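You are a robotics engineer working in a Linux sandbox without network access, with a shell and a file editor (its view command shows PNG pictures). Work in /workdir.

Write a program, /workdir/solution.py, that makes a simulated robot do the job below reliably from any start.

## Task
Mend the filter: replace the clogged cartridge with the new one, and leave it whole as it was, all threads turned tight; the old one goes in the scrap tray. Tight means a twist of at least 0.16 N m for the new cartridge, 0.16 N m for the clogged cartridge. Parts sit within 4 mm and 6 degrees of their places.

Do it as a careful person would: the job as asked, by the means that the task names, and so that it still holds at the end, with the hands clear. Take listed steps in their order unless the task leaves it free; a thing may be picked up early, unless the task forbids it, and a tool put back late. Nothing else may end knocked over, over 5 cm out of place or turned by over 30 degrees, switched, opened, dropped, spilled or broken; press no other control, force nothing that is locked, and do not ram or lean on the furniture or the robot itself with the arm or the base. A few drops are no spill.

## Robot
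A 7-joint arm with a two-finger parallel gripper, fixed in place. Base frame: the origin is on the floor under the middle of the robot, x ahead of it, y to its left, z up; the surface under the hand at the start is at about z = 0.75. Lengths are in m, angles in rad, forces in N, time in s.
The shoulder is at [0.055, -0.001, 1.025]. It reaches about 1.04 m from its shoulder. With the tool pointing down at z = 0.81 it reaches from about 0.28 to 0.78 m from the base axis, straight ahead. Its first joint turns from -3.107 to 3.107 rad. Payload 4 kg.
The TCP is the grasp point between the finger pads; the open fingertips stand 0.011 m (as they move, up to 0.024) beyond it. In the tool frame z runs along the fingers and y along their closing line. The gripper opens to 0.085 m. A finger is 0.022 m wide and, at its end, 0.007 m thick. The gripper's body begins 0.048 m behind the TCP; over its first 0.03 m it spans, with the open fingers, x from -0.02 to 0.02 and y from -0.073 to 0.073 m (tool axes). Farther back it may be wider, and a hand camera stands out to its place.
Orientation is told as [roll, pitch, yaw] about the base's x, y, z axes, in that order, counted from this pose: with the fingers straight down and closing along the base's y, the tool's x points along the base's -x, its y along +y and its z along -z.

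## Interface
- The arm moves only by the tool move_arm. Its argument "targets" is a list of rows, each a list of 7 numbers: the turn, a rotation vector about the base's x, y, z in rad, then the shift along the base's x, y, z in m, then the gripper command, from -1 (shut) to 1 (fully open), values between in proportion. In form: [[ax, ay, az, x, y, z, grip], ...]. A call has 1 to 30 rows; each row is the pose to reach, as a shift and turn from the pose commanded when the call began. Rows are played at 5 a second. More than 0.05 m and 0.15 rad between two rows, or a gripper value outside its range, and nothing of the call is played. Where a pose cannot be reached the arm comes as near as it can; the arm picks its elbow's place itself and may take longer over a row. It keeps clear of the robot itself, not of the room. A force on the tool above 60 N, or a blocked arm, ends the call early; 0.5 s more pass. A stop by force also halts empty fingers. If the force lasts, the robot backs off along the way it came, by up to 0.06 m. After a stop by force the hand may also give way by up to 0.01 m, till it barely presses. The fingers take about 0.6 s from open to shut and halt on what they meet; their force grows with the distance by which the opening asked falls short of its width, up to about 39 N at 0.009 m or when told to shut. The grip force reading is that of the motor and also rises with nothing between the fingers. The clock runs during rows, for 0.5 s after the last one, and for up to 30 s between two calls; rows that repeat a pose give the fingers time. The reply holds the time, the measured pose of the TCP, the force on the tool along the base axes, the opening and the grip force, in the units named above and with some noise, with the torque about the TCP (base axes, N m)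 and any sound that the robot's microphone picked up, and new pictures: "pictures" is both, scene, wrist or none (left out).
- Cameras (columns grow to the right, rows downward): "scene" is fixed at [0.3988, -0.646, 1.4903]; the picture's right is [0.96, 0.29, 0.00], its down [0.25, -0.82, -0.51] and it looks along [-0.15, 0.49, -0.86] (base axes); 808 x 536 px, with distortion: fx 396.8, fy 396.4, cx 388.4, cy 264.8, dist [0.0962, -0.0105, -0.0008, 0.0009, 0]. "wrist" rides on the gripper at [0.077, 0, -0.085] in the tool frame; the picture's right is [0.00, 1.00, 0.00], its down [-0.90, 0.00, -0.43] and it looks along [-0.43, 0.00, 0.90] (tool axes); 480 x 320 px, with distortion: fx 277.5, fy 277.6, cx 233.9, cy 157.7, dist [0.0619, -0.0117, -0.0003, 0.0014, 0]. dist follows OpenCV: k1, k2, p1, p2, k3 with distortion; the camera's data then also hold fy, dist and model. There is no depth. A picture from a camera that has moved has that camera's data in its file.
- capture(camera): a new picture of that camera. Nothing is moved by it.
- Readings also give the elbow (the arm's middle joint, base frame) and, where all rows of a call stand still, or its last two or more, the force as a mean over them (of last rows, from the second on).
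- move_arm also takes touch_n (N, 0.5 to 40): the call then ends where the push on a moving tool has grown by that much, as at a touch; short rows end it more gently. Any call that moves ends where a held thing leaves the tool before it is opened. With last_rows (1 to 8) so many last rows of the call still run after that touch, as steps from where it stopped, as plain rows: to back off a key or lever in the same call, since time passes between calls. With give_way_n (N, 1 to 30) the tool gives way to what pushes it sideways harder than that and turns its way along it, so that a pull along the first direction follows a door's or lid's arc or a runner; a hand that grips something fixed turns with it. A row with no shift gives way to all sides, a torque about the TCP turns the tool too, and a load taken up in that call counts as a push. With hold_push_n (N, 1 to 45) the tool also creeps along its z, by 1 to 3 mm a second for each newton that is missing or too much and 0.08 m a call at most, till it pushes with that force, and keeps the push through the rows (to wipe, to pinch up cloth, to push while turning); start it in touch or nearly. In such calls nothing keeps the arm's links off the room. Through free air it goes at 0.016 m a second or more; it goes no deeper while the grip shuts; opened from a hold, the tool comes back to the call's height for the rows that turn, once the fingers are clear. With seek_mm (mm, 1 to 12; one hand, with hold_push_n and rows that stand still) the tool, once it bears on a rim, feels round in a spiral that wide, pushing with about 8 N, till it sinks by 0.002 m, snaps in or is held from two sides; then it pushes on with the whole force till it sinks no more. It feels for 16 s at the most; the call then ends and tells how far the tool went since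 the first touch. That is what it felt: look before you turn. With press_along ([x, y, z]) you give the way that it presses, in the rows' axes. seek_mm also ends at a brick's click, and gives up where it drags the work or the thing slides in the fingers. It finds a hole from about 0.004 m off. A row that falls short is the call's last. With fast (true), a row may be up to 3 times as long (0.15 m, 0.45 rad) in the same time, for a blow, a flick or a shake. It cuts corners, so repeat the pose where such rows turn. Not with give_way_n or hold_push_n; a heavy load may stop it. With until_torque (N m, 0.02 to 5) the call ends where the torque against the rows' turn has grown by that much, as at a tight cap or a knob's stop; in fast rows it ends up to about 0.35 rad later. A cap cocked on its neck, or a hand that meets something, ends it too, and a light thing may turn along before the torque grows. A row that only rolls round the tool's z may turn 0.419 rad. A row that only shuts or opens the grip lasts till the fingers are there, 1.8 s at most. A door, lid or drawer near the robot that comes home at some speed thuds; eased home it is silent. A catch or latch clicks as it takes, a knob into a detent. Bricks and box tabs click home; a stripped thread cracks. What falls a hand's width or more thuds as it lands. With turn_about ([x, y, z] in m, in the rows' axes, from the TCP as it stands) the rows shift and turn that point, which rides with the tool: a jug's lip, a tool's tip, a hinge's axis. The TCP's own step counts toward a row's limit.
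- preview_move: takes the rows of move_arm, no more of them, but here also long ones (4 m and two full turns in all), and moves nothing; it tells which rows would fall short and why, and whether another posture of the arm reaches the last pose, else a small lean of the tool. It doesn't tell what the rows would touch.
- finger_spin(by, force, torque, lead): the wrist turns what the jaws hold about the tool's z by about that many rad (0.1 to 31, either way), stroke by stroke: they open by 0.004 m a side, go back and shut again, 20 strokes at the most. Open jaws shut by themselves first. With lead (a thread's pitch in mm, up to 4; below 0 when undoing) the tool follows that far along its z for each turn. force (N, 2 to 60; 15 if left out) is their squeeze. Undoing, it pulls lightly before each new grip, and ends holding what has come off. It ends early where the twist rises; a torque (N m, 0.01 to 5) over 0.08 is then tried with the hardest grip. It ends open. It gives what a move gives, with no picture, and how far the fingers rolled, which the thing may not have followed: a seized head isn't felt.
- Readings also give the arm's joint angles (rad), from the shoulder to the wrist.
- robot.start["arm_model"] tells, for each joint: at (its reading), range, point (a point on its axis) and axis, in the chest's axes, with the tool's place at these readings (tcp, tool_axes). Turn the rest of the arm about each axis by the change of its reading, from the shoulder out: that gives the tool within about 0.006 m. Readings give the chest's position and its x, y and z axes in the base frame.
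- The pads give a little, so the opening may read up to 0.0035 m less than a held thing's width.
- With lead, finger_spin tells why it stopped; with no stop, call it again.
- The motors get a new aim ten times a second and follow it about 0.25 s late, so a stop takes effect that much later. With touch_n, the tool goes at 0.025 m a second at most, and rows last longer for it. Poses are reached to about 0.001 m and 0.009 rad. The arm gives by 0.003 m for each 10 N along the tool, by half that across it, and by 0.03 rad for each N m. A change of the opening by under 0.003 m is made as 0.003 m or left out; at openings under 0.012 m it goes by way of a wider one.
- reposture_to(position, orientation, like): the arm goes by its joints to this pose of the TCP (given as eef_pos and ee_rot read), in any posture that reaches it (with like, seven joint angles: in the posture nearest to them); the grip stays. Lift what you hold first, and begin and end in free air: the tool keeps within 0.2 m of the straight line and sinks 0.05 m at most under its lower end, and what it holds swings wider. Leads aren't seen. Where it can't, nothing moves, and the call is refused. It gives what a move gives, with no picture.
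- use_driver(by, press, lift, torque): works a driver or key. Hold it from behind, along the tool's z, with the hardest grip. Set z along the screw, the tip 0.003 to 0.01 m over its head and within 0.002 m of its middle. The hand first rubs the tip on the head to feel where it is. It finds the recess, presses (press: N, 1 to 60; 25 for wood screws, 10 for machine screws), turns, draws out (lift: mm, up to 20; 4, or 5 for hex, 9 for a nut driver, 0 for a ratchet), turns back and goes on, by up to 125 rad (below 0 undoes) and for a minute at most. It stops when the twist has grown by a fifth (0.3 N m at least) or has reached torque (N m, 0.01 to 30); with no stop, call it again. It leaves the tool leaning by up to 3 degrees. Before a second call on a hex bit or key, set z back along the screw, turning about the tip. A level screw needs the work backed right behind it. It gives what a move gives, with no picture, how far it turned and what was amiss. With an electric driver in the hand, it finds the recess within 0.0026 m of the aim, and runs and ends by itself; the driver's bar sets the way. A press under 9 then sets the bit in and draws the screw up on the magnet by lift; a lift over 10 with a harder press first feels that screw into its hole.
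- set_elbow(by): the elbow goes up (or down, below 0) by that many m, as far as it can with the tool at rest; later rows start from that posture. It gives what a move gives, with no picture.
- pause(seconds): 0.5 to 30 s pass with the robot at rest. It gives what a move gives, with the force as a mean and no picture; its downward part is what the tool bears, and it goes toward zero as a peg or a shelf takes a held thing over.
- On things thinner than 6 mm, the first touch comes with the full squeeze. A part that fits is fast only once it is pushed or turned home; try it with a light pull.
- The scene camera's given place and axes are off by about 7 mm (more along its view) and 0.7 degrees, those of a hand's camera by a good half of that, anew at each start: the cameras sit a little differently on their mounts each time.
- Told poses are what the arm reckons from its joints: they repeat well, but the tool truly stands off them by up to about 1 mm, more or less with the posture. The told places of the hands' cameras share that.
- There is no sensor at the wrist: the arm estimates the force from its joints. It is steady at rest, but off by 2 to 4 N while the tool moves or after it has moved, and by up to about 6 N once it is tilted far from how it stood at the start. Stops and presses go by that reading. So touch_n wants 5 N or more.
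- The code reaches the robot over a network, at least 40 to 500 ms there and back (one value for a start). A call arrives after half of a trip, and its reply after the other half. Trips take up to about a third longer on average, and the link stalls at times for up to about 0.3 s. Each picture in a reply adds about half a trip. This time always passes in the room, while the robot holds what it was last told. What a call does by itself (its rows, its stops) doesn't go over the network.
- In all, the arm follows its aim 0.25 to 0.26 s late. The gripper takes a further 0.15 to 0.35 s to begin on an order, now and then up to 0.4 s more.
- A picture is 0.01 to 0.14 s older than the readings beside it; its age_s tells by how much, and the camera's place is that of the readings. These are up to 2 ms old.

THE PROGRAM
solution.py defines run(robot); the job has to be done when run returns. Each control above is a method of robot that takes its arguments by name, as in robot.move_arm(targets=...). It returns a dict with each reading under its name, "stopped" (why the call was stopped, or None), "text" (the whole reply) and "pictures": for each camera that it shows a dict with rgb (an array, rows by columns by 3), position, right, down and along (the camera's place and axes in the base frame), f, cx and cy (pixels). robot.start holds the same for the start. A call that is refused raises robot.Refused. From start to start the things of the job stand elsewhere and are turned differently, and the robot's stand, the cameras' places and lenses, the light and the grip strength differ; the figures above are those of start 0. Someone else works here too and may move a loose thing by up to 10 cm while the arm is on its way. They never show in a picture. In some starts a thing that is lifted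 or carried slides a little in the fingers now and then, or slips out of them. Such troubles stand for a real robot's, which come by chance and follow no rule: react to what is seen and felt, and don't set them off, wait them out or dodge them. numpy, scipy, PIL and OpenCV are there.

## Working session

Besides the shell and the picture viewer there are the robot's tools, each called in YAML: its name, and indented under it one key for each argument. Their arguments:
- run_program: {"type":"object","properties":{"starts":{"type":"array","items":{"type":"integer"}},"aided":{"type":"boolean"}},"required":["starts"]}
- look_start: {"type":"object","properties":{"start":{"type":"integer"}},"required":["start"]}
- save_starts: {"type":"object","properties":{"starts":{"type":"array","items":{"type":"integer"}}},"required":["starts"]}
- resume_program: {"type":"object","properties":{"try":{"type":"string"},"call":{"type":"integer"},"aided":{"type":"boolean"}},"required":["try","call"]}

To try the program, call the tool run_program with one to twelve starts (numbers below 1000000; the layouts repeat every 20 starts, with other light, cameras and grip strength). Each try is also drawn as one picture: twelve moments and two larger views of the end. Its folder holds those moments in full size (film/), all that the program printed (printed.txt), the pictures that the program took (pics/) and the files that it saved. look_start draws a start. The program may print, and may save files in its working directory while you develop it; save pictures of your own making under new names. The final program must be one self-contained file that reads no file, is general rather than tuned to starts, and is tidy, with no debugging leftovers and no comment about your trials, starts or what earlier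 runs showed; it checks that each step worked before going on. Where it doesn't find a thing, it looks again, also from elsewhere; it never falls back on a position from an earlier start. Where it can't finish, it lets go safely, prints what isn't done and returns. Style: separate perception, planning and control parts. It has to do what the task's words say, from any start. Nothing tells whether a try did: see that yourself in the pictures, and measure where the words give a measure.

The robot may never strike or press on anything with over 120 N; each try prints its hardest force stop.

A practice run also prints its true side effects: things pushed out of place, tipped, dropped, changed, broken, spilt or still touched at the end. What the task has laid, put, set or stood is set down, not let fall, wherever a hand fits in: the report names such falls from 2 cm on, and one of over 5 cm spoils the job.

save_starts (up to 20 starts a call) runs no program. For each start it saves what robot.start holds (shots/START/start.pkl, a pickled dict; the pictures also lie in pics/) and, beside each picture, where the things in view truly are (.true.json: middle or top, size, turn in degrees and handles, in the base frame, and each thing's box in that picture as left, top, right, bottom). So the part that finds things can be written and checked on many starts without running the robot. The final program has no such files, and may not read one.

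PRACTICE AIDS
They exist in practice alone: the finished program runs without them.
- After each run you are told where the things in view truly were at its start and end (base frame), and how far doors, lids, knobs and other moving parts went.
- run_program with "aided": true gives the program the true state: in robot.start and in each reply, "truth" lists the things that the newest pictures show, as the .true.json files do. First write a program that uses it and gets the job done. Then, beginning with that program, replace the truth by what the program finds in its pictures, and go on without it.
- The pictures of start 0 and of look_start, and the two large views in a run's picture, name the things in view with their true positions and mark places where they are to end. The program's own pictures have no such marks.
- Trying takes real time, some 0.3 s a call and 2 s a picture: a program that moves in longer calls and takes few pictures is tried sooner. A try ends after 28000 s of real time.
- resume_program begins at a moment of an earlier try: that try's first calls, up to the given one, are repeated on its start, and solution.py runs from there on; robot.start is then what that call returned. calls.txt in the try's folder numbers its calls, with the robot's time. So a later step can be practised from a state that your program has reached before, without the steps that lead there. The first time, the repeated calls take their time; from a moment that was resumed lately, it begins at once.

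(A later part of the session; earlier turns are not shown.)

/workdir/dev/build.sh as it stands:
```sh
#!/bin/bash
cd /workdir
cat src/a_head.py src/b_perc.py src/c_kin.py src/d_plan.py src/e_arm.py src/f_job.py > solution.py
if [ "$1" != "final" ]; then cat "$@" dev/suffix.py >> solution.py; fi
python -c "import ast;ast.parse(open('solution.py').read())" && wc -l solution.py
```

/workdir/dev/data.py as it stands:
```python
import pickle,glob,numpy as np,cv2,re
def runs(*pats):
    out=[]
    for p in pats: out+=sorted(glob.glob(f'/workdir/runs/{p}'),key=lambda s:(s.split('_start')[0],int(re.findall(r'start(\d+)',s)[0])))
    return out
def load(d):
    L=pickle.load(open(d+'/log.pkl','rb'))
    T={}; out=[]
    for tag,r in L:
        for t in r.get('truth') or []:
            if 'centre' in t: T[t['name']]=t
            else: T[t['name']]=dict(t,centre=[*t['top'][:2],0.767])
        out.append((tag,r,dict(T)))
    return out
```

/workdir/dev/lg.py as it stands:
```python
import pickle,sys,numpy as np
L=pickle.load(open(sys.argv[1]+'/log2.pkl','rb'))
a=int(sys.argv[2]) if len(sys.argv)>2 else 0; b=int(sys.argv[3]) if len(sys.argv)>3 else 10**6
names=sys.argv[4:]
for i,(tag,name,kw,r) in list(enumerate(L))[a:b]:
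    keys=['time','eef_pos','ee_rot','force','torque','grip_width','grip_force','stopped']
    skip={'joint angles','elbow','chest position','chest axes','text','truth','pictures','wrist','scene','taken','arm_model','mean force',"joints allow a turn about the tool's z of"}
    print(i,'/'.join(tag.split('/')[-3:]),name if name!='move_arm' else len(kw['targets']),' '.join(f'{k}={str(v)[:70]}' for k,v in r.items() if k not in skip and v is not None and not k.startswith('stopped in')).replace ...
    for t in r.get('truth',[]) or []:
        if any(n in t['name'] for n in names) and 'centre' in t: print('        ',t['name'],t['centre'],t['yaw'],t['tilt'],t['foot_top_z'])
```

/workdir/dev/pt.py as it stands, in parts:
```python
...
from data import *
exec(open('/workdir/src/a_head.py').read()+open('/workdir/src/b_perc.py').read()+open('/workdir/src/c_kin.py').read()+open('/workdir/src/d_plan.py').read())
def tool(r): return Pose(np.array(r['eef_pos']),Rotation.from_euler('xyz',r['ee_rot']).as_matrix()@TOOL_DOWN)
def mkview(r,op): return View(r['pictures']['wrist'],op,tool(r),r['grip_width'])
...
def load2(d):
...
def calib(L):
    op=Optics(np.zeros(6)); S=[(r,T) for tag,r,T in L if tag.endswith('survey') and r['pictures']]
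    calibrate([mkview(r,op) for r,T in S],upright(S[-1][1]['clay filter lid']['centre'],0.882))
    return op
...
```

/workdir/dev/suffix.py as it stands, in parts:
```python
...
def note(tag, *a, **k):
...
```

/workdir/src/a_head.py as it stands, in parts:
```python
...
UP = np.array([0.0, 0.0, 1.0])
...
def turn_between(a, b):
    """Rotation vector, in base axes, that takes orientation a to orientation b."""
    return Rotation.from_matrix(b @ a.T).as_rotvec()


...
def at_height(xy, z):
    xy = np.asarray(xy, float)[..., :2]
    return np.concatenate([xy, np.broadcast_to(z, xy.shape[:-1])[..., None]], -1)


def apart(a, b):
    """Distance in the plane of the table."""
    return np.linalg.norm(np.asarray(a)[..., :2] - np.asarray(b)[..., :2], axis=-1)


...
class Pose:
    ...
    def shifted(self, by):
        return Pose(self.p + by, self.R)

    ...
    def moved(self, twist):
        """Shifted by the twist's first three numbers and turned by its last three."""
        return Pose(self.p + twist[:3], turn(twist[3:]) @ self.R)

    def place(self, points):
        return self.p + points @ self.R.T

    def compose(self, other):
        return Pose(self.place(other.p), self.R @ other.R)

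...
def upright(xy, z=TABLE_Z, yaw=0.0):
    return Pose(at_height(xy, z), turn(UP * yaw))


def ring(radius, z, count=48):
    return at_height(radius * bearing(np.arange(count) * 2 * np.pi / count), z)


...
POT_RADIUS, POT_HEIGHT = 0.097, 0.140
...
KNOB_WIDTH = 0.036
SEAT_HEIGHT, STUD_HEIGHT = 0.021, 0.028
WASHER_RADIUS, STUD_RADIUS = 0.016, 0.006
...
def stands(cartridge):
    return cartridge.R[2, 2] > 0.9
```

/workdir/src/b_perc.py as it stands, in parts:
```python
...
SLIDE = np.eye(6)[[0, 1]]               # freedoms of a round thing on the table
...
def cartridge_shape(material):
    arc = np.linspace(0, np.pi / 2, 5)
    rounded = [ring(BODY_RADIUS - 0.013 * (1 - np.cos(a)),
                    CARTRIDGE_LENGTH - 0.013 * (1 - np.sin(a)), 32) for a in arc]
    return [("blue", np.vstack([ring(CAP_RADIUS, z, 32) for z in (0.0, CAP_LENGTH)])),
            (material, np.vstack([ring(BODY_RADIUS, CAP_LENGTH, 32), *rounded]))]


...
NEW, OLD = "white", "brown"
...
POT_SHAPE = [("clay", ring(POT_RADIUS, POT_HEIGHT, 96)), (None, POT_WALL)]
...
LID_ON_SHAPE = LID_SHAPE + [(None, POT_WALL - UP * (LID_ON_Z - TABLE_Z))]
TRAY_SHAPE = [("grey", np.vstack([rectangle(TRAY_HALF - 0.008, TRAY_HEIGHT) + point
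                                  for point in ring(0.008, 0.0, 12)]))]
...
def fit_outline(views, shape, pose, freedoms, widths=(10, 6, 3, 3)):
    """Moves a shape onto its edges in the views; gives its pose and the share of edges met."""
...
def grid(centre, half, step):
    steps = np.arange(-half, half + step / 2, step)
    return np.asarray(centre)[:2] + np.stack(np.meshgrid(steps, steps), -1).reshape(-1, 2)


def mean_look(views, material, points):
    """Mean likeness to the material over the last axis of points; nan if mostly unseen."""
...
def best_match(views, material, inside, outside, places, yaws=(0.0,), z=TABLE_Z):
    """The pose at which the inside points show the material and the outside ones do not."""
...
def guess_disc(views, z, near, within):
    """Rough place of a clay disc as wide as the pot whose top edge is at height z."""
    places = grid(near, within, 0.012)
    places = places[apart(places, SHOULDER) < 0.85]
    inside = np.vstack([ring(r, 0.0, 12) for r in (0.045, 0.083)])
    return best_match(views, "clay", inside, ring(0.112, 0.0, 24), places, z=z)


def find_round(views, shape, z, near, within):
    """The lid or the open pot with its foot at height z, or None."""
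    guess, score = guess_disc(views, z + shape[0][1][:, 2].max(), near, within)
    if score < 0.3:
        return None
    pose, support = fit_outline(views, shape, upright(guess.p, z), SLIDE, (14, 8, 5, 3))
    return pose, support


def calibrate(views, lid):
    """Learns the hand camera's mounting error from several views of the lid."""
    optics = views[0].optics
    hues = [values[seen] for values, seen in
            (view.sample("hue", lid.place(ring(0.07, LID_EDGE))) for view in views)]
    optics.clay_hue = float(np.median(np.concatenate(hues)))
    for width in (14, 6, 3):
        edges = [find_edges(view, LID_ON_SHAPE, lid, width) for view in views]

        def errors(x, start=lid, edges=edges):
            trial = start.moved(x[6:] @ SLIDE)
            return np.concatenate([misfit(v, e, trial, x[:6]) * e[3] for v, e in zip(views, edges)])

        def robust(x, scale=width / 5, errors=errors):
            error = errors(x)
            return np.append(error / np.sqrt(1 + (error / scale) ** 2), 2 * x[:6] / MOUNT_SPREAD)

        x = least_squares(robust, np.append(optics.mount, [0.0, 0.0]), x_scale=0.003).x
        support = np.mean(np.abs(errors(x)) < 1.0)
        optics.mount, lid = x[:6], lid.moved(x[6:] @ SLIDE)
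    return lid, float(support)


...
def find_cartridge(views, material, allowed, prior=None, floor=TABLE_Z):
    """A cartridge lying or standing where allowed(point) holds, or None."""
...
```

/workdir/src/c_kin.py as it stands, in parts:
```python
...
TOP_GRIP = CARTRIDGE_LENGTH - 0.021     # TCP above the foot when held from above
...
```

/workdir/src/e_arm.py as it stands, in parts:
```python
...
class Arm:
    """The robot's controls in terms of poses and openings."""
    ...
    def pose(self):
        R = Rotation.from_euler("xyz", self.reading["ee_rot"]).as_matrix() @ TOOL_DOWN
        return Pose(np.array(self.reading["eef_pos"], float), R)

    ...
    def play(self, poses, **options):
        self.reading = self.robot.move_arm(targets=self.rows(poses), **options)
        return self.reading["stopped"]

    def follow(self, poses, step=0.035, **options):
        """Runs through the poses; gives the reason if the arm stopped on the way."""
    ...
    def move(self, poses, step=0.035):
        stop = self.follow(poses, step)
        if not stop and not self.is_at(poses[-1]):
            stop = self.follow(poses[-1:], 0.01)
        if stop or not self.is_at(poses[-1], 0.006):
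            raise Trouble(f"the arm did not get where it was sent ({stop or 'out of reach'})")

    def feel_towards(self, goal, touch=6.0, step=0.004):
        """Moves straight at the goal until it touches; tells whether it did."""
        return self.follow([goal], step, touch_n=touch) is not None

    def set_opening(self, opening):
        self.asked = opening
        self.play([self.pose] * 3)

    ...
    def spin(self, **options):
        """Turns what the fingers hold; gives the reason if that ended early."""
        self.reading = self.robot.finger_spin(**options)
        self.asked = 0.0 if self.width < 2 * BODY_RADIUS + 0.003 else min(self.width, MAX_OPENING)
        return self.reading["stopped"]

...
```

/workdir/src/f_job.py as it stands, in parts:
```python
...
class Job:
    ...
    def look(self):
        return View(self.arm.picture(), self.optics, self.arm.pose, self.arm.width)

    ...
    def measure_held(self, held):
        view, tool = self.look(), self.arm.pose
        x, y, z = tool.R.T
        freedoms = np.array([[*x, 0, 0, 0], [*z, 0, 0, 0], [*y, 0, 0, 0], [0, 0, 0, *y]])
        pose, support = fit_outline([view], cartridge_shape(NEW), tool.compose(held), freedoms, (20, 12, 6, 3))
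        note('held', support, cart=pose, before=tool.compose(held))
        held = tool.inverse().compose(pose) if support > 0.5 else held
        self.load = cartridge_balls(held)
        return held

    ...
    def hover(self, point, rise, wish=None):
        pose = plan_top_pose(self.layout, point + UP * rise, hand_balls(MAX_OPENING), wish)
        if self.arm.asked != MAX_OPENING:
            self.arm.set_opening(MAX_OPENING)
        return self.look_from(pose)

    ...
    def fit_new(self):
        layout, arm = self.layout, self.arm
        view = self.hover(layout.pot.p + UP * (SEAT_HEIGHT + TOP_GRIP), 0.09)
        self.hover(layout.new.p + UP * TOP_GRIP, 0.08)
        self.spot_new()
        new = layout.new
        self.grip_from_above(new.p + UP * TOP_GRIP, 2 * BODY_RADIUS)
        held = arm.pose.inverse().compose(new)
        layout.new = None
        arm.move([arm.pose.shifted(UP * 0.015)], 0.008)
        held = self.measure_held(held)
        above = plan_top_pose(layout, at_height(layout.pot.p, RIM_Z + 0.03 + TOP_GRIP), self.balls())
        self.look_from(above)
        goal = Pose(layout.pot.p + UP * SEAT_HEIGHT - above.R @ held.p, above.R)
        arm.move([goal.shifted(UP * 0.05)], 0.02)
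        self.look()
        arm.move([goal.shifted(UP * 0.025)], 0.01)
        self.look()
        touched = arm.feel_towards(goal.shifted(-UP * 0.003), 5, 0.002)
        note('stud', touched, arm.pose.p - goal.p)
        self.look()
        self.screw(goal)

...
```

View /workdir/dev/a.png

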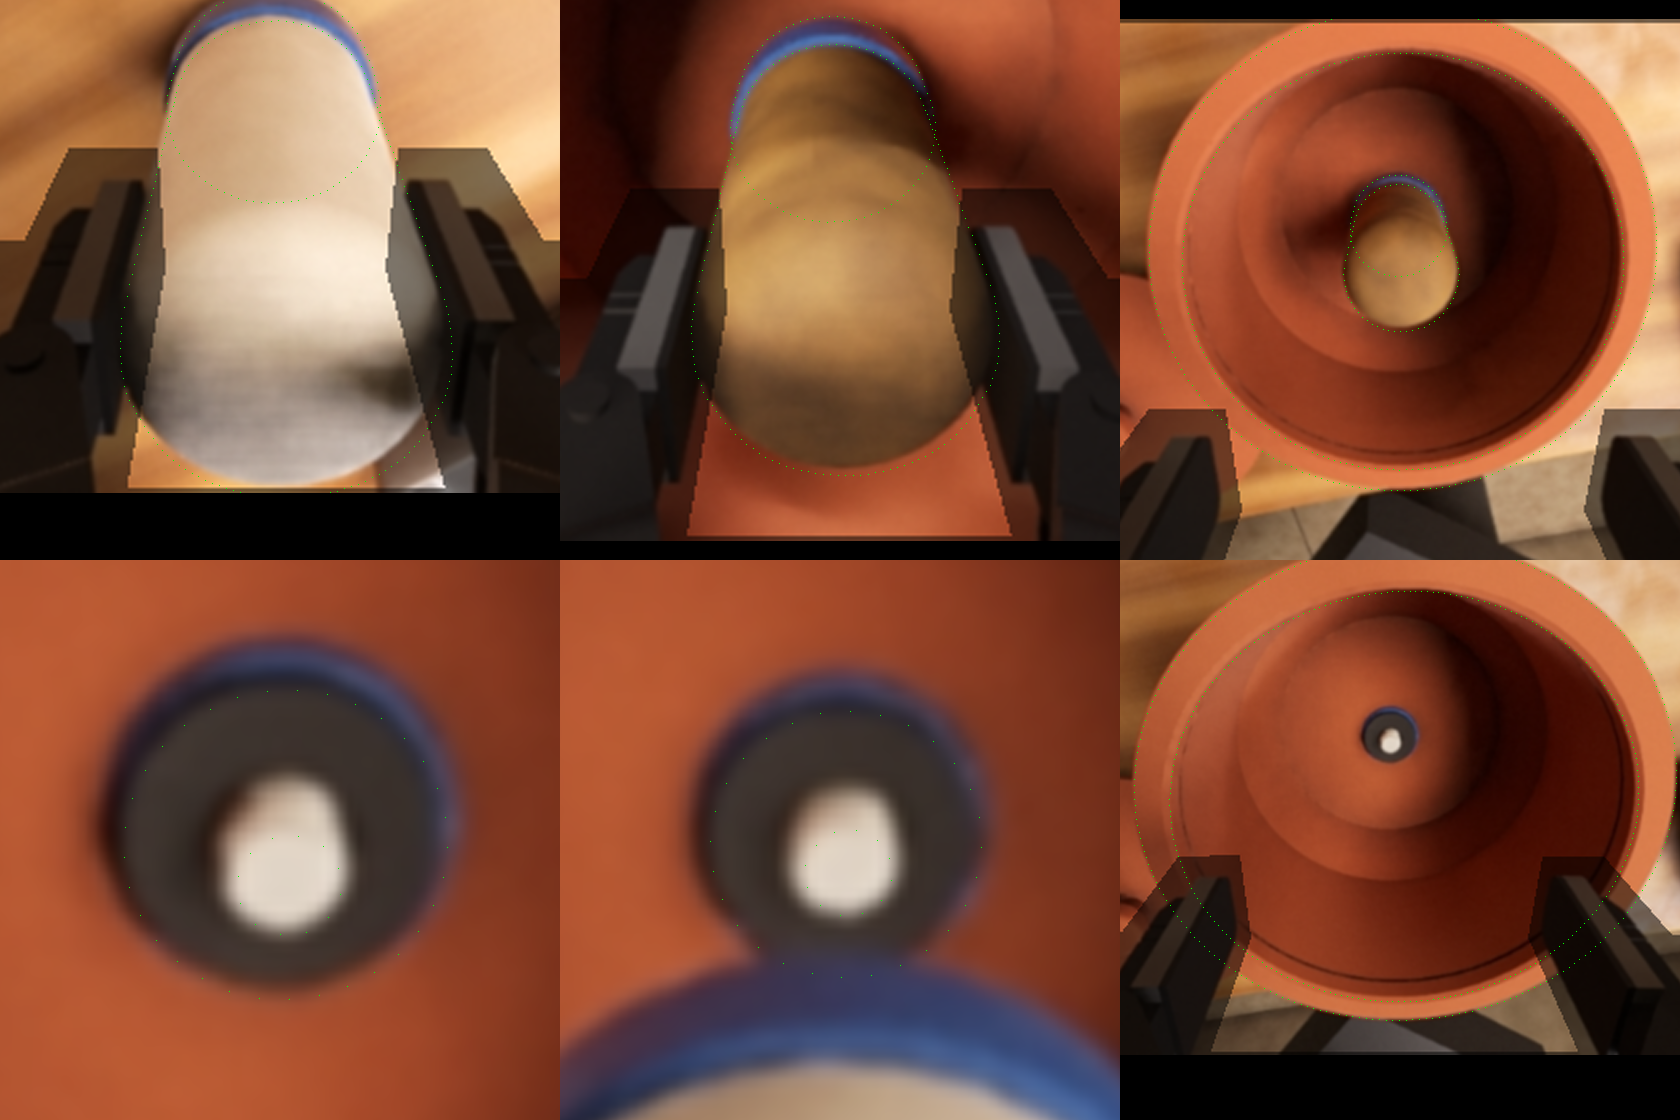

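```bash
cd /workdir && python - <<'EOF'
s=open('src/a_head.py').read()
s=s.replace("SEAT_HEIGHT, STUD_HEIGHT = 0.021, 0.028","SEAT_HEIGHT, STUD_HEIGHT = 0.021, 0.032")
open('src/a_head.py','w').write(s)
s=open('src/b_perc.py').read()
old=s[s.index('def find_round('):s.index('def calibrate(')]
new='''def find_round(views, shape, z, near, within):
    """The lid or the open pot with its foot at height z, and the share of its edge seen."""
    top = z + shape[0][1][:, 2].max()
    guess, score = guess_disc(views, top, near, within)
    if score < 0.3:
        return None, 0.0
    closer, _ = best_match(views, "clay", ring(POT_RADIUS - 0.005, 0.0), ring(POT_RADIUS + 0.006, 0.0),
                           grid(guess.p, 0.033, 0.003), z=top)
    return fit_outline(views, shape, upright((closer or guess).p, z), SLIDE, (6, 4, 3))


def find_stud(views, near, within):
    """The pot's pose as given by its bare stud on the washer, or None."""
    washer = ring(WASHER_RADIUS - 0.004, SEAT_HEIGHT, 12)
    guess, score = best_match(views, "grey", washer, ring(WASHER_RADIUS + 0.011, SEAT_HEIGHT, 12),
                              grid(near, within, 0.003))
    if score < 0.4:
        return None
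    pot, support = fit_outline(views, STUD_SHAPE, guess, SLIDE, (6, 4, 3, 3))
    contrast = (mean_look(views, "white", pot.place(ring(STUD_RADIUS / 2, STUD_HEIGHT, 8)))
                - mean_look(views, "white", pot.place(washer)))
    return pot if support > 0.6 and contrast > 0.2 else None


'''
s=s.replace(old,new)
s=s.replace("TRAY_SHAPE = ",'''STUD_SHAPE = [("white", np.vstack([ring(STUD_RADIUS, z, 24) for z in (SEAT_HEIGHT, STUD_HEIGHT)]))]
TRAY_SHAPE = ''',1)
open('src/b_perc.py','w').write(s)
EOF
cd dev && cat > t7.py <<'EOF'
from pt import *
L=load2('/workdir/runs/010_start8'); op=calib(L)
for i in (45,63,73,84):
    r,T=L[i][1:]; v=mkview(r,op); tp=np.array(T['clay filter pot']['centre'])
    g,s=guess_disc([v],0.89,tp+0.03,0.12)
    p,sup=find_round([v],POT_SHAPE,0.75,tp+0.03,0.12); st=find_stud([v],tp+0.02,0.12)
    o=find_cartridge([v],OLD,lambda q:apart(q,tp)<0.12,None,0.771)
    print(i,(g.p-tp)[:2]*1e3,'%.2f'%s,'pot',(p.p-tp)[:2]*1e3,'%.2f'%sup,'stud',st and (st.p-tp)[:2]*1e3,'old',o and ((o[0].p-tp)[:2]*1e3,o[1:],stands(o[0])))
for i in (71,73,75,77,79,49,52,56):
    r,T=L[i][1:]; v=mkview(r,op); tl=tool(r); t=T['new cartridge' if i>60 else 'clogged cartridge']; c=upright(t['centre'],t['centre'][2]-0.0535)
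    x,y,z=tl.R.T; F=np.array([[*x,0,0,0],[*z,0,0,0],[*y,0,0,0],[0,0,0,*y]])
    out=[]
    for fr in (F,F[:3]):
        p,s=fit_outline([v],cartridge_shape(NEW if i>60 else OLD)[1:],c.shifted(np.array([.002,.002,.003])),fr,(20,12,6,3))
        out.append('%s tilt %.1f sup %.2f'%((p.p-c.p)@tl.R*1e3,np.degrees(turn_between(c.R,p.R)@y),s))
    print(i,*out)
EOF
python t7.py
```

```text
45 [6. 6.] 0.79 pot [ 1.2 -0.8] 0.89 stud None old (array([ 1.3, -1.2]), (0.8571428571428571, 0.5531224608421326), np.True_)
63 [ 6. -6.] 0.74 pot [ 0.7 -0.3] 0.97 stud [ 1.  -0.9] old (array([-3.7,  6.8]), (0.08695652173913043, 0.08229522407054901), np.True_)
73 [ 42. 102.] 0.59 pot [35.5 97.6] 0.22 stud None old (array([-15.9,   5.3]), (0.18518518518518517, 0.4575696587562561), np.False_)
84 [-6.  6.] 0.68 pot [ 0.6 -0.8] 0.88 stud None old (array([-10.7, -16.9]), (0.45454545454545453, 0.23351439833641052), np.False_)
71 [ 0.9 -0.8  1.5] tilt 0.4 sup 0.96 [ 0.8 -0.9  1.3] tilt 0.0 sup 0.96
73 [1.2 0.  0.4] tilt -0.3 sup 0.91 [1.2 0.  0.6] tilt 0.0 sup 0.91
75 [1.8 0.  1. ] tilt 0.4 sup 0.79 [1.7 0.  0.8] tilt 0.0 sup 0.80
77 [2.2 0.  2.5] tilt 1.8 sup 0.79 [ 1.6 -0.1  1.4] tilt 0.0 sup 0.83
79 [6.2 0.2 3.7] tilt 6.3 sup 0.86 [2.1 0.  1.2] tilt 0.0 sup 0.82
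49 [ 0.7 -0.2  2.1] tilt 0.3 sup 0.89 [ 0.6 -0.3  1.9] tilt 0.0 sup 0.91
52 [-0.9 -0.2  2.7] tilt 0.5 sup 0.96 [-1.  -0.3  2.3] tilt 0.0 sup 0.95
56 [ 0.9 -1.4  0.9] tilt 0.0 sup 0.98 [ 0.9 -1.4  0.9] tilt 0.0 sup 0.96
```

```bash
cd /workdir && python - <<'EOF'
s=open('src/f_job.py').read()
s=s.replace("""        self.hover(layout.new.p + UP * TOP_GRIP, 0.08)
""","""        layout.pot = find_stud([view], layout.pot.p, 0.12)
        note('stud', pot=layout.pot)
        self.hover(layout.new.p + UP * TOP_GRIP, 0.08)
""")
s=s.replace("fit_outline([view], cartridge_shape(NEW), tool.compose(held)","fit_outline([view], cartridge_shape(NEW)[int(held.R[2, 2] < -0.9):], tool.compose(held)")
s=s.replace("""        arm.move([goal.shifted(UP * 0.05)], 0.02)
        self.look()
        arm.move([goal.shifted(UP * 0.025)], 0.01)
        self.look()
""","""        arm.move([goal.shifted(UP * 0.05), goal.shifted(UP * 0.025)], 0.015)
""")
open('src/f_job.py','w').write(s)
EOF
dev/build.sh /dev/null
```

```text
1370 solution.py
```

run_program:
  starts: [8]
  aided: true

```text
start 8: the program ran to its end; ended at 406 s after 96 calls; force stops 0; side effects: none; picture: runs/011_start8/film.png
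truly, at the start (base frame, m): clay filter pot middle [0.285, -0.373, 0.82], turned 176.0 degrees; clay filter lid middle [0.285, -0.373, 0.908], turned 176.0 degrees; new cartridge middle [0.176, -0.59, 0.776], turned 20.0 degrees; scrap tray top [0.026, -0.477, 0.754], turned -127.0 degrees; scrap tray middle [0.026, -0.477, 0.767], turned -127.0 degrees
truly, at the end (base frame, m): clay filter pot middle [0.286, -0.373, 0.82], turned 174.0 degrees; clay filter lid middle [0.285, -0.375, 0.908], turned 176.0 degrees; clogged cartridge middle [0.031, -0.479, 0.807], turned 143.0 degrees; scrap tray top [0.026, -0.477, 0.754], turned -127.0 degrees; leaflet middle [0.515, -0.615, 0.883], turned -127.0 degrees; scrap tray middle [0.026, -0.477, 0.767], turned -127.0 degrees
```

```bash
cd /workdir && cat runs/011_start8/notes.txt; python dev/lg.py runs/011_start8 72 84 new | cut -c1-330
```

```text
16 grasp 0.0746 52 0.072
19 spot 0.767 0.821 cart_err[1.5,-0.7,0.0] tilt 92/92
21 touched False [-0.3,0.4,-0.3]
24 held 0.936 cart_err[0.7,-0.8,-0.1] tilt 91/92 before_err[0.7,0.2,0.9] tilt 92/92
27 down True [-0.1,-0.5,0.8]
30 spot 0.759 0.162 cart_err[1.0,-1.5,0.5] tilt 0/0
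33 lid 0.911 lid_err[1.2,-0.9]
35 touched False [0.0,-0.1,0.0]
40 down True [0.2,-0.3,-0.3]
45 pot 0.975 pot_err[1.1,-1.1]
47 touched False [0.3,-0.4,0.0]
50 spin -13.1 None [285.4,-373.3,864.3] [-2.0,-10.2,-999.9]
51 spin -9.43 it has come off its thread and is still held [285.4,-372.8,871.0] [5.7,-6.4,-1000.0]
58 down True [-0.2,-0.1,-79.2]
63 stud pot_err[1.1,-0.5]
66 spot 0.811 0.598 cart_err[0.5,-1.4,0.5] tilt 0/0
68 touched False [0.0,-0.4,0.0]
71 held 0.934 cart_err[0.8,-0.3,-2.2] tilt 1/0 before_err[1.0,-1.4,0.1] tilt 0/0
75 stud True [0.3,0.1,3.3]
77 spin 16.2 ['time: 344.3', 'eef_pos: [0.2853, -0.3742, 0.8591]'] None [-0.6,1.1,-0.3]
79 spin 2.5 ['time: 373.2', 'eef_pos: [0.2848, -0.3738, 0.859]'] the twist at the wrist rose to the torque asked for [-1.1,1.5,-0.4]
85 lid 0.995 lid_err[1.3,-0.6]
87 touched False [0.1,0.1,-0.2]
93 down True [0.2,-0.8,0.0]
72 look_from/travel/move 18 time=271.7 p=[0.2859,-0.3743,1.0062] r=[0.005,0.0,2.126] f=[0.6,-1.1,-1.9] t=[0.02,0.3,-0.03] gwidth=0.0492 gf=33.4
         new cartridge [0.285, -0.373, 0.973] 37.0 0 [0.92, 1.027]
73 fit_new/look_from/look capture 
         new cartridge [0.285, -0.373, 0.973] 37.0 0 [0.92, 1.027]
74 fit_new/move 11 time=274.8 p=[0.2862,-0.3753,0.8845] r=[-0.007,0.002,2.124] f=[0.1,-1.2,-2.0] t=[0.17,0.28,0.05] gwidth=0.0492 gf=33.3
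         new cartridge [0.286, -0.374, 0.852] 37.0 0 [0.798, 0.906]
75 fit_new/feel_towards 17 stopped=stopped in row 14: the f on the tool changed by as much as was ask time=278.2 p=[0.2862,-0.3752,0.8627] r=[0.0,0.002,2.124] f=[0.7,-0.2,-2.1] t=[0.02,0.27,0.0] gwidth=0.0492 gf=33.7
         new cartridge [0.285, -0.374, 0.83] 37.0 0 [0.776, 0.883]
76 fit_new/look capture 
         new cartridge [0.285, -0.374, 0.83] 37.0 0 [0.776, 0.883]
77 fit_new/screw/spin finger_spin time=344.3 p=[0.2853,-0.3742,0.8591] r=[0.017,0.002,-1.546] f=[-1.4,0.4,-0.5] t=[-0.1,-0.23,0.13] gwidth=0.0732 gf=0.0 fingers rolled=16.232 strokes=6
         new cartridge [0.285, -0.374, 0.825] -173.0 0 [0.772, 0.879]
78 fit_new/screw/look capture 
         new cartridge [0.285, -0.374, 0.825] -173.0 0 [0.772, 0.879]
79 fit_new/screw/spin finger_spin stopped=the twist at the wrist rose to the t asked for time=373.2 p=[0.2848,-0.3738,0.859] r=[0.004,-0.018,0.108] f=[-1.7,-1.9,0.0] t=[0.09,-0.11,-0.05] gwidth=0.0732 gf=0.1 fingers rolled=2.496 strokes=3
         new cartridge [0.286, -0.373, 0.825] 41.0 0 [0.771, 0.878]
80 fit_new/screw/look capture 
         new cartridge [0.286, -0.373, 0.825] 41.0 0 [0.771, 0.878]
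81 fit_new/screw/set_opening 3 time=375.1 p=[0.2848,-0.3738,0.859] r=[0.004,-0.018,0.108] f=[-1.7,-2.0,-0.2] t=[0.11,-0.11,-0.01] gwidth=0.0852 gf=0.0
         new cartridge [0.286, -0.373, 0.825] 41.0 0 [0.771, 0.878]
82 fit_new/screw/move 10 time=377.7 p=[0.2846,-0.3737,1.0089] r=[0.004,-0.019,0.108] f=[-1.8,-1.3,0.6] t=[0.29,0.05,-0.15] gwidth=0.0852 gf=0.1
         new cartridge [0.286, -0.373, 0.825] 41.0 0 [0.771, 0.878]
83 fit_new/screw/look capture 
         new cartridge [0.286, -0.373, 0.825] 41.0 0 [0.771, 0.878]
```

```bash
cd /workdir && python - <<'EOF'
import pickle
L=pickle.load(open('runs/011_start8/log2.pkl','rb'))
print(L[79][3]['text'])
for i in (47,48,50,51,75,77,79,82,93,94,95):
    print(i,[(t['name'][-9:],t['centre'],t['yaw']) for t in L[i][3]['truth'] if 'centre' in t and t['name'] in('clay filter pot','clay filter lid','clogged cartridge','new cartridge')])
EOF
sed -n 74,82p runs/011_start8/calls.txt
cat > dev/x1.py <<'EOF'

def run(robot):
    arm=Arm(robot)
    def show(tag):
        r=robot.capture(camera='wrist')
        print(tag,arm.reading.get('fingers rolled'),arm.reading.get('strokes'),(arm.reading['stopped'] or '')[:60],arm.reading['torque'][2],arm.reading.get('sound'),[(t['name'][-9:],t['centre'],t['yaw']) for t in r['truth'] if 'centre' in t and t['name'] in('clay filter pot','new cartridge')])
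    show('begin')
    for tq in (0.16,0.2,0.25,0.3,0.35,0.4,0.5):
        arm.spin(by=0.8,force=30,lead=1.5,torque=tq); show(tq)
EOF
dev/build.sh dev/x1.py
```

```text
time: 373.2
eef_pos: [0.2848, -0.3738, 0.859]
ee_rot: [0.004, -0.018, 0.108]
force: [-1.7, -1.9, 0.0]
mean force: [-1.68, -2.0, -0.09]
torque: [0.09, -0.11, -0.05]
grip_width: 0.0732
grip_force: 0.1
joint angles: [-0.536, 0.613, 0.759, 1.845, -0.553, 0.904, -1.473]
elbow: [0.2671, -0.131, 1.3671]
chest position: [0.0, 0.0001, 1.0248]
chest axes: [[1.0, 0.0, 0.0], [0.0, 1.0, 0.0], [0.0, 0.0, 1.0]]
fingers rolled: 2.496
strokes: 3
stopped: the twist at the wrist rose to the torque asked for
47 [('ilter pot', [0.285, -0.373, 0.82], 176.0), ('ilter lid', [0.196, -0.584, 0.776], 176.0), ('cartridge', [0.467, -0.374, 0.803], 60.0), ('cartridge', [0.285, -0.373, 0.825], 176.0)]
48 [('ilter pot', [0.285, -0.374, 0.82], 176.0), ('ilter lid', [0.196, -0.584, 0.776], 176.0), ('cartridge', [0.467, -0.374, 0.803], 60.0), ('cartridge', [0.285, -0.373, 0.825], 176.0)]
50 [('ilter pot', [0.285, -0.374, 0.82], 176.0), ('ilter lid', [0.196, -0.584, 0.776], 176.0), ('cartridge', [0.467, -0.374, 0.803], 60.0), ('cartridge', [0.285, -0.374, 0.828], -153.0)]
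51 [('ilter pot', [0.285, -0.374, 0.82], 176.0), ('ilter lid', [0.196, -0.584, 0.776], 176.0), ('cartridge', [0.467, -0.374, 0.803], 60.0), ('cartridge', [0.285, -0.373, 0.834], 28.0)]
75 [('ilter pot', [0.285, -0.374, 0.82], 176.0), ('ilter lid', [0.196, -0.584, 0.776], 176.0), ('cartridge', [0.285, -0.374, 0.83], 37.0), ('cartridge', [0.031, -0.479, 0.807], 143.0)]
77 [('ilter pot', [0.285, -0.374, 0.82], 176.0), ('ilter lid', [0.196, -0.584, 0.776], 176.0), ('cartridge', [0.285, -0.374, 0.825], -173.0)]
79 [('ilter pot', [0.286, -0.373, 0.82], 174.0), ('ilter lid', [0.196, -0.584, 0.776], 176.0), ('cartridge', [0.286, -0.373, 0.825], 41.0)]
82 [('ilter pot', [0.286, -0.373, 0.82], 174.0), ('ilter lid', [0.196, -0.584, 0.776], 176.0), ('cartridge', [0.286, -0.373, 0.825], 41.0)]
93 [('ilter pot', [0.286, -0.373, 0.82], 174.0), ('ilter lid', [0.285, -0.375, 0.909], 176.0), ('cartridge', [0.286, -0.373, 0.825], 41.0)]
94 [('ilter pot', [0.286, -0.373, 0.82], 174.0), ('ilter lid', [0.285, -0.375, 0.908], 176.0), ('cartridge', [0.286, -0.373, 0.825], 41.0)]
95 [('ilter pot', [0.286, -0.373, 0.82], 174.0), ('ilter lid', [0.285, -0.375, 0.908], 176.0), ('cartridge', [0.286, -0.373, 0.825], 41.0)]
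74 274.8 s move_arm
75 278.2 s move_arm
76 278.3 s capture
77 344.3 s finger_spin
78 344.4 s capture
79 373.2 s finger_spin
80 373.4 s capture
81 375.1 s move_arm
82 377.7 s move_arm
1379 solution.py
```

resume_program:
  try: "011_start8"
  call: 79
  aided: true

```text
start 8: the program ran to its end; ended at 466 s after 15 calls; force stops 0; side effects: none; picture: runs/012_start8/film.png
truly, at the start (base frame, m): clay filter pot middle [0.285, -0.373, 0.82], turned 176.0 degrees; clay filter lid middle [0.285, -0.373, 0.908], turned 176.0 degrees; new cartridge middle [0.176, -0.59, 0.776], turned 20.0 degrees; scrap tray top [0.026, -0.477, 0.754], turned -127.0 degrees; scrap tray middle [0.026, -0.477, 0.767], turned -127.0 degrees
truly, at the end (base frame, m): clay filter pot middle [0.288, -0.374, 0.82], turned 118.0 degrees; clay filter lid middle [0.196, -0.584, 0.776], turned 176.0 degrees; new cartridge middle [0.288, -0.374, 0.825], turned -20.0 degrees; clogged cartridge middle [0.031, -0.479, 0.807], turned 143.0 degrees; scrap tray middle [0.026, -0.477, 0.767], turned -127.0 degrees; leaflet middle [0.515, -0.615, 0.883], turned -127.0 degrees
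begin 2.496 3 the twist at the wrist rose to the torque asked for -0.05 None [('ilter pot', [0.286, -0.373, 0.82], 174.0), ('cartridge', [0.286, -0.373, 0.825], 41.0)]
0.16 0.0 2 the twist at the wrist rose to the torque asked for 0.08 None [('ilter pot', [0.286, -0.373, 0.82], 174.0), ('cartridge', [0.286, -0.373, 0.825], 39.0)]
0.2 0.0 2 the twist at the wrist rose to the torque asked for 0.04 None [('ilter pot', [0.286, -0.373, 0.82], 173.0), ('cartridge', [0.286, -0.373, 0.825], 37.0)]
0.25 0.017 2 the twist at the wrist rose to the torque asked for 0.09 None [('ilter pot', [0.286, -0.373, 0.82], 172.0), ('cartridge', [0.286, -0.373, 0.825], 35.0)]
0.3 0.017 2 the twist at the wrist rose to the torque asked for 0.18 None [('ilter pot', [0.286, -0.373, 0.82], 164.0), ('cartridge', [0.286, -0.373, 0.825], 26.0)]
0.35 0.017 2 the twist at the wrist rose to the torque asked for 0.04 None [('ilter pot', [0.287, -0.373, 0.82], 157.0), ('cartridge', [0.287, -0.373, 0.825], 19.0)]
0.4 0.017 2 the twist at the wrist rose to the torque asked for 0.04 None [('ilter pot', [0.288, -0.372, 0.82], 149.0), ('cartridge', [0.288, -0.372, 0.825], 10.0)]
0.5 0.262 2 the twist at the wrist rose to the torque asked for 0.15 None [('ilter pot', [0.288, -0.374, 0.82], 118.0), ('cartridge', [0.288, -0.374, 0.825], -20.0)]
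```

```bash
cd /workdir && cat > dev/x1.py <<'EOF'

def run(robot):
    arm=Arm(robot)
    def rel(r):
        T={t['name']:t for t in r['truth']}; a,b=T['clay filter pot'],T['new cartridge']
        return 'pot %.0f rel %.0f z %.3f'%(a['yaw'],(b['yaw']-a['yaw']+180)%360-180,b['foot_top_z'][0])
    def tz(n=8): return np.mean([robot.pause(seconds=0.5)['torque'][2] for _ in range(n)])
    arm.set_opening(0.0)
    print('t0 %.3f'%tz(), arm.roll)
    for k in range(22):
        a=0.3 if k<4 else 0.09
        arm.play([arm.pose.moved(np.array([0,0,0,0,0,-a]))]*4)
        print(k,rel(arm.reading),'tz %.3f'%tz(),'fz %.1f'%arm.reading['mean force'][2],'J7 %.2f'%arm.roll)
EOF
dev/build.sh dev/x1.py
```

```text
1383 solution.py
```

resume_program:
  try: "011_start8"
  call: 77
  aided: true

```text
start 8: the program ran to its end; ended at 388 s after 36 calls; force stops 0; side effects: cf candle is still touched; picture: runs/013_start8/film.png
truly, at the start (base frame, m): clay filter pot middle [0.285, -0.373, 0.82], turned 176.0 degrees; clay filter lid middle [0.285, -0.373, 0.908], turned 176.0 degrees; new cartridge middle [0.176, -0.59, 0.776], turned 20.0 degrees; scrap tray top [0.026, -0.477, 0.754], turned -127.0 degrees; scrap tray middle [0.026, -0.477, 0.767], turned -127.0 degrees
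truly, at the end (base frame, m): clay filter pot middle [0.285, -0.374, 0.82], turned 176.0 degrees; clay filter lid middle [0.196, -0.584, 0.776], turned 176.0 degrees; new cartridge middle [0.285, -0.374, 0.825], turned 152.0 degrees; clogged cartridge middle [0.031, -0.479, 0.807], turned 143.0 degrees; scrap tray middle [0.026, -0.477, 0.767], turned -127.0 degrees; leaflet middle [0.515, -0.615, 0.883], turned -127.0 degrees
t0 0.119 -2.868
0 pot 176 rel -6 z 0.772 tz 0.073 fz 0.6 J7 -3.04
1 pot 176 rel -23 z 0.772 tz 0.154 fz 1.0 J7 -3.05
Traceback (most recent call last):
  File "solution.py", line 1378, in run
    _run(Logged(robot))
    ~~~~^^^^^^^^^^^^^^^
  File "solution.py", line 1332, in run
    print(k,rel(arm.reading),'tz %.3f'%tz(),'fz %.1f'%arm.reading['mean force'][2],'J7 %.2f'%arm.roll)
                                                      ~~~~~~~~~~~^^^^^^^^^^^^^^
KeyError: 'mean force'
```

```bash
cd /workdir && cat > dev/x1.py <<'EOF'

def run(robot):
    arm=Arm(robot)
    def rel(r):
        T={t['name']:t for t in r['truth']}; a,b=T['clay filter pot'],T['new cartridge']
        return 'pot %.0f rel %.0f z %.3f'%(a['yaw'],(b['yaw']-a['yaw']+180)%360-180,b['foot_top_z'][0])
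    def tz(n=10): return np.mean([robot.pause(seconds=0.5)['torque'][2] for _ in range(n)])
    arm.asked=0.073
    p=arm.pose
    arm.follow([p.moved(np.array([0,0,0,0,0,a])) for a in (1.5,3.0,4.2)])
    arm.set_opening(0.0)
    print('t0 %.3f'%tz(), arm.roll)
    for k in range(22):
        a=0.4 if k<4 else 0.08
        arm.play([arm.pose.moved(np.array([0,0,0,0,0,-a]))]*4)
        print(k,rel(arm.reading),'tz %.3f'%tz(),'fz %.1f'%arm.reading['force'][2],'J7 %.2f'%arm.roll)
EOF
dev/build.sh dev/x1.py
```

```text
1386 solution.py
```

resume_program:
  try: "011_start8"
  call: 77
  aided: true

```text
start 8: the program ran to its end; ended at 649 s after 255 calls; force stops 0; side effects: cf candle is still touched; picture: runs/014_start8/film.png
truly, at the start (base frame, m): clay filter pot middle [0.285, -0.373, 0.82], turned 176.0 degrees; clay filter lid middle [0.285, -0.373, 0.908], turned 176.0 degrees; new cartridge middle [0.176, -0.59, 0.776], turned 20.0 degrees; scrap tray top [0.026, -0.477, 0.754], turned -127.0 degrees; scrap tray middle [0.026, -0.477, 0.767], turned -127.0 degrees
truly, at the end (base frame, m): clay filter pot middle [0.287, -0.374, 0.82], turned 153.0 degrees; clay filter lid middle [0.196, -0.584, 0.776], turned 176.0 degrees; new cartridge middle [0.287, -0.374, 0.825], turned 14.0 degrees; clogged cartridge middle [0.031, -0.479, 0.807], turned 143.0 degrees; scrap tray middle [0.026, -0.477, 0.767], turned -127.0 degrees; leaflet middle [0.515, -0.615, 0.883], turned -127.0 degrees
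t0 0.078 0.571
0 pot 176 rel -12 z 0.772 tz -0.010 fz -0.6 J7 0.36
1 pot 176 rel -35 z 0.772 tz -0.002 fz 1.7 J7 0.16
2 pot 176 rel -58 z 0.772 tz 0.066 fz -0.4 J7 -0.04
3 pot 176 rel -81 z 0.771 tz 0.074 fz 0.4 J7 -0.25
4 pot 176 rel -86 z 0.771 tz 0.054 fz -0.1 J7 -0.32
5 pot 176 rel -90 z 0.771 tz 0.114 fz 0.8 J7 -0.39
6 pot 176 rel -95 z 0.771 tz 0.174 fz 1.7 J7 -0.46
7 pot 176 rel -100 z 0.771 tz 0.203 fz 1.2 J7 -0.53
8 pot 176 rel -104 z 0.771 tz 0.107 fz 0.3 J7 -0.60
9 pot 176 rel -109 z 0.771 tz 0.189 fz -0.1 J7 -0.67
10 pot 176 rel -113 z 0.771 tz 0.234 fz 0.3 J7 -0.74
11 pot 176 rel -118 z 0.771 tz 0.236 fz -0.2 J7 -0.80
12 pot 176 rel -122 z 0.771 tz 0.355 fz -0.6 J7 -0.88
13 pot 176 rel -126 z 0.771 tz 0.341 fz 0.7 J7 -0.94
14 pot 176 rel -131 z 0.771 tz 0.350 fz 1.4 J7 -1.02
15 pot 176 rel -136 z 0.771 tz 0.389 fz 0.9 J7 -1.09
16 pot 175 rel -139 z 0.771 tz 0.414 fz 1.9 J7 -1.16
17 pot 171 rel -139 z 0.771 tz 0.568 fz 1.3 J7 -1.22
18 pot 167 rel -139 z 0.771 tz 0.656 fz 0.6 J7 -1.29
19 pot 162 rel -139 z 0.771 tz 0.558 fz -0.1 J7 -1.37
20 pot 157 rel -139 z 0.771 tz 0.446 fz -0.1 J7 -1.44
21 pot 153 rel -139 z 0.771 tz 0.462 fz -0.4 J7 -1.52
```

```bash
cd /workdir && cat > dev/x1.py <<'EOF'

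def run(robot):
    arm=Arm(robot); arm.asked=0.0
    def st(r):
        T={t['name']:t for t in r['truth']}; a,b=T['clay filter pot'],T['new cartridge']
        return 'pot %s off %s z %.3f tilt %d f %s tcpz %.4f'%(a['centre'][:2],(np.round((np.array(b['centre'])-a['centre'])[:2]*1e3)).tolist(),b['foot_top_z'][0],b['tilt'],r['force'],r['eef_pos'][2])
    home=arm.pose.shifted(np.array([-0.0005,0.0005,0]))
    for d,seek in (((0,0),1),((2,0),0),((0,3),0),((-3,0),0),((4,0),1),((0,-5),1),((-6,0),1),((5,5),1)):
        p=home.shifted(np.array([*d,0])*1e-3)
        arm.move([p.shifted(-UP*0.008)],0.01)
        t=arm.feel_towards(p.shifted(-UP*0.03),5,0.002); print(d,t,st(arm.reading))
        if seek:
            t0=arm.reading['time']
            s=arm.play([arm.pose]*3,hold_push_n=8,seek_mm=6); r=arm.reading
            print('   seek',st(r),'%.0f s'%(r['time']-t0),r['text'].split('chest axes')[1].split('\n',1)[1].replace('\n',' | ')[-330:])
        arm.follow([Pose(at_height(arm.pose.p,home.p[2]),home.R)],0.005); print('   up',st(arm.reading))
EOF
dev/build.sh dev/x1.py
```

```text
1386 solution.py
```

resume_program:
  try: "011_start8"
  call: 74
  aided: true

```text
start 8: the program ran to its end; ended at 296 s after 3 calls; force stops 0; side effects: cf candle is still touched; picture: runs/015_start8/film.png
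truly, at the start (base frame, m): clay filter pot middle [0.285, -0.373, 0.82], turned 176.0 degrees; clay filter lid middle [0.285, -0.373, 0.908], turned 176.0 degrees; new cartridge middle [0.176, -0.59, 0.776], turned 20.0 degrees; scrap tray top [0.026, -0.477, 0.754], turned -127.0 degrees; scrap tray middle [0.026, -0.477, 0.767], turned -127.0 degrees
truly, at the end (base frame, m): clay filter pot middle [0.284, -0.37, 0.82], turned 175.0 degrees; clay filter lid middle [0.196, -0.584, 0.776], turned 176.0 degrees; new cartridge middle [0.284, -0.37, 0.83], turned 34.0 degrees; clogged cartridge middle [0.031, -0.479, 0.807], turned 143.0 degrees; scrap tray middle [0.026, -0.477, 0.767], turned -127.0 degrees; leaflet middle [0.515, -0.615, 0.883], turned -127.0 degrees
(0, 0) True pot [0.285, -0.374] off [0.0, 0.0] z 0.776 tilt 0 f [0.8, -0.4, -0.2] tcpz 0.8628
Traceback (most recent call last):
  File "solution.py", line 1381, in run
    _run(Logged(robot))
    ~~~~^^^^^^^^^^^^^^^
  File "solution.py", line 1334, in run
    print('   seek',st(r),'%.0f s'%(r['time']-t0),r['text'].split('chest axes')[1].split('\n',1)[1].replace('\n',' | ')[-330:])
                                                  ~~~~~~~~~~~~~~~~~~~~~~~~~~~~~~~~~~~~~~~~~~~~~~^^^
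IndexError: list index out of range
```

```bash
cd /workdir && python - <<'EOF'
import pickle
L=pickle.load(open('runs/015_start8/log2.pkl','rb'))
print(L[-1][3]['text']); print([k for k in L[-1][3]])
EOF
sed -i "s/r\['text'\].split('chest axes')\[1\].split('\\\\n',1)\[1\].replace('\\\\n',' | ')\[-330:\]/r['text'].split('\\\\n')[-1][:200]/; s/(((0,0),1),((2,0),0)/(((2,0),0)/" dev/x1.py; grep -n "seek'" dev/x1.py; dev/build.sh dev/x1.py
```

```text
time: 295.6
eef_pos: [0.285, -0.3712, 0.8626]
ee_rot: [-0.005, 0.009, 2.06]
force: [-1.8, -3.7, 7.3]
mean force: [0.29, -1.14, 6.72]
torque: [0.19, 0.21, 0.16]
grip_width: 0.0492
grip_force: 33.4
joint angles: [-1.346, 0.564, -0.456, 1.819, 0.321, 0.824, -0.349]
elbow: [0.1042, -0.218, 1.382]
joints allow a turn about the tool's z of: [4.014, -4.189]
the tool went since the first touch: [-0.0011, 0.0038, -0.0002]
chest position: [-0.0001, 0.0001, 1.0248]
chest axes: [[1.0, 0.0, 0.0001], [0.0, 1.0, 0.0], [-0.0001, 0.0, 1.0]]
['stopped', 'text', 'time', 'eef_pos', 'ee_rot', 'force', 'mean force', 'torque', 'grip_width', 'grip_force', 'joint angles', 'elbow', "joints allow a turn about the tool's z of", 'the tool went since the first touch', 'chest position', 'chest axes', 'truth', 'pictures']
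15:            print('   seek',st(r),'%.0f s'%(r['time']-t0),r['text'].split('\n')[-1][:200])
1386 solution.py
```

resume_program:
  try: "011_start8"
  call: 74
  aided: true

```text
start 8: the program ran to its end; ended at 357 s after 25 calls; force stops 0; side effects: cf candle is still touched; picture: runs/016_start8/film.png
truly, at the start (base frame, m): clay filter pot middle [0.285, -0.373, 0.82], turned 176.0 degrees; clay filter lid middle [0.285, -0.373, 0.908], turned 176.0 degrees; new cartridge middle [0.176, -0.59, 0.776], turned 20.0 degrees; scrap tray top [0.026, -0.477, 0.754], turned -127.0 degrees; scrap tray middle [0.026, -0.477, 0.767], turned -127.0 degrees
truly, at the end (base frame, m): clay filter pot middle [0.279, -0.366, 0.82], turned 177.0 degrees; clay filter lid middle [0.196, -0.584, 0.776], turned 176.0 degrees; new cartridge middle [0.28, -0.367, 0.852], turned 39.0 degrees; clogged cartridge middle [0.031, -0.479, 0.807], turned 143.0 degrees; scrap tray middle [0.026, -0.477, 0.767], turned -127.0 degrees; leaflet middle [0.515, -0.615, 0.883], turned -127.0 degrees
(2, 0) True pot [0.285, -0.374] off [2.0, 0.0] z 0.780 tilt 0 f [-1.0, -0.6, -0.3] tcpz 0.8662
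   up pot [0.285, -0.374] off [2.0, 0.0] z 0.798 tilt 0 f [0.3, -1.3, -0.3] tcpz 0.8843
(0, 3) True pot [0.285, -0.374] off [0.0, 4.0] z 0.782 tilt 1 f [-0.1, -0.7, -0.9] tcpz 0.8684
   up pot [0.285, -0.374] off [0.0, 4.0] z 0.798 tilt 1 f [0.1, -0.7, -2.2] tcpz 0.8847
(-3, 0) True pot [0.284, -0.373] off [0.0, 0.0] z 0.776 tilt 0 f [4.0, -0.7, -9.1] tcpz 0.8626
   up pot [0.284, -0.373] off [-2.0, 0.0] z 0.802 tilt 0 f [0.5, -2.3, -3.0] tcpz 0.8883
(4, 0) True pot [0.284, -0.373] off [5.0, -1.0] z 0.782 tilt 0 f [0.0, -1.0, -0.6] tcpz 0.8685
   seek pot [0.284, -0.372] off [0.0, 0.0] z 0.776 tilt 0 f [-0.8, -1.2, -0.3] tcpz 0.8626 5 s stopped in row 3: it sank and bears again, or is held from two sides; the commanded pose is now the measured one
   up pot [0.283, -0.371] off [1.0, -1.0] z 0.798 tilt 0 f [-0.8, -1.6, -1.6] tcpz 0.8847
(0, -5) True pot [0.283, -0.371] off [2.0, -7.0] z 0.781 tilt 1 f [-0.5, -1.2, -1.4] tcpz 0.8680
   seek pot [0.284, -0.371] off [0.0, 0.0] z 0.776 tilt 0 f [-1.1, 0.4, 5.7] tcpz 0.8624 17 s chest axes: [[1.0, 0.0, 0.0001], [0.0, 1.0, -0.0001], [-0.0001, 0.0001, 1.0]]
   up pot [0.281, -0.369] off [2.0, -2.0] z 0.795 tilt 1 f [-0.2, -2.2, -2.6] tcpz 0.8818
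(-6, 0) True pot [0.281, -0.369] off [-2.0, -5.0] z 0.782 tilt 1 f [-0.4, -0.2, -2.2] tcpz 0.8683
   seek pot [0.281, -0.368] off [0.0, 0.0] z 0.776 tilt 0 f [-1.0, 0.1, -0.4] tcpz 0.8624 5 s stopped in row 3: it sank and bears again, or is held from two sides; the commanded pose is now the measured one
   up pot [0.28, -0.367] off [1.0, -1.0] z 0.799 tilt 0 f [-1.2, -1.2, -2.1] tcpz 0.8850
(5, 5) True pot [0.28, -0.367] off [10.0, -1.0] z 0.782 tilt 1 f [-0.6, -0.5, -1.0] tcpz 0.8684
   seek pot [0.28, -0.367] off [0.0, 0.0] z 0.776 tilt 0 f [-0.1, -1.0, -2.4] tcpz 0.8625 17 s stopped in row 3: it sank and bears again, or is held from two sides; the commanded pose is now the measured one
   up pot [0.279, -0.366] off [1.0, -1.0] z 0.798 tilt 0 f [-1.0, 0.0, -0.7] tcpz 0.8842
```

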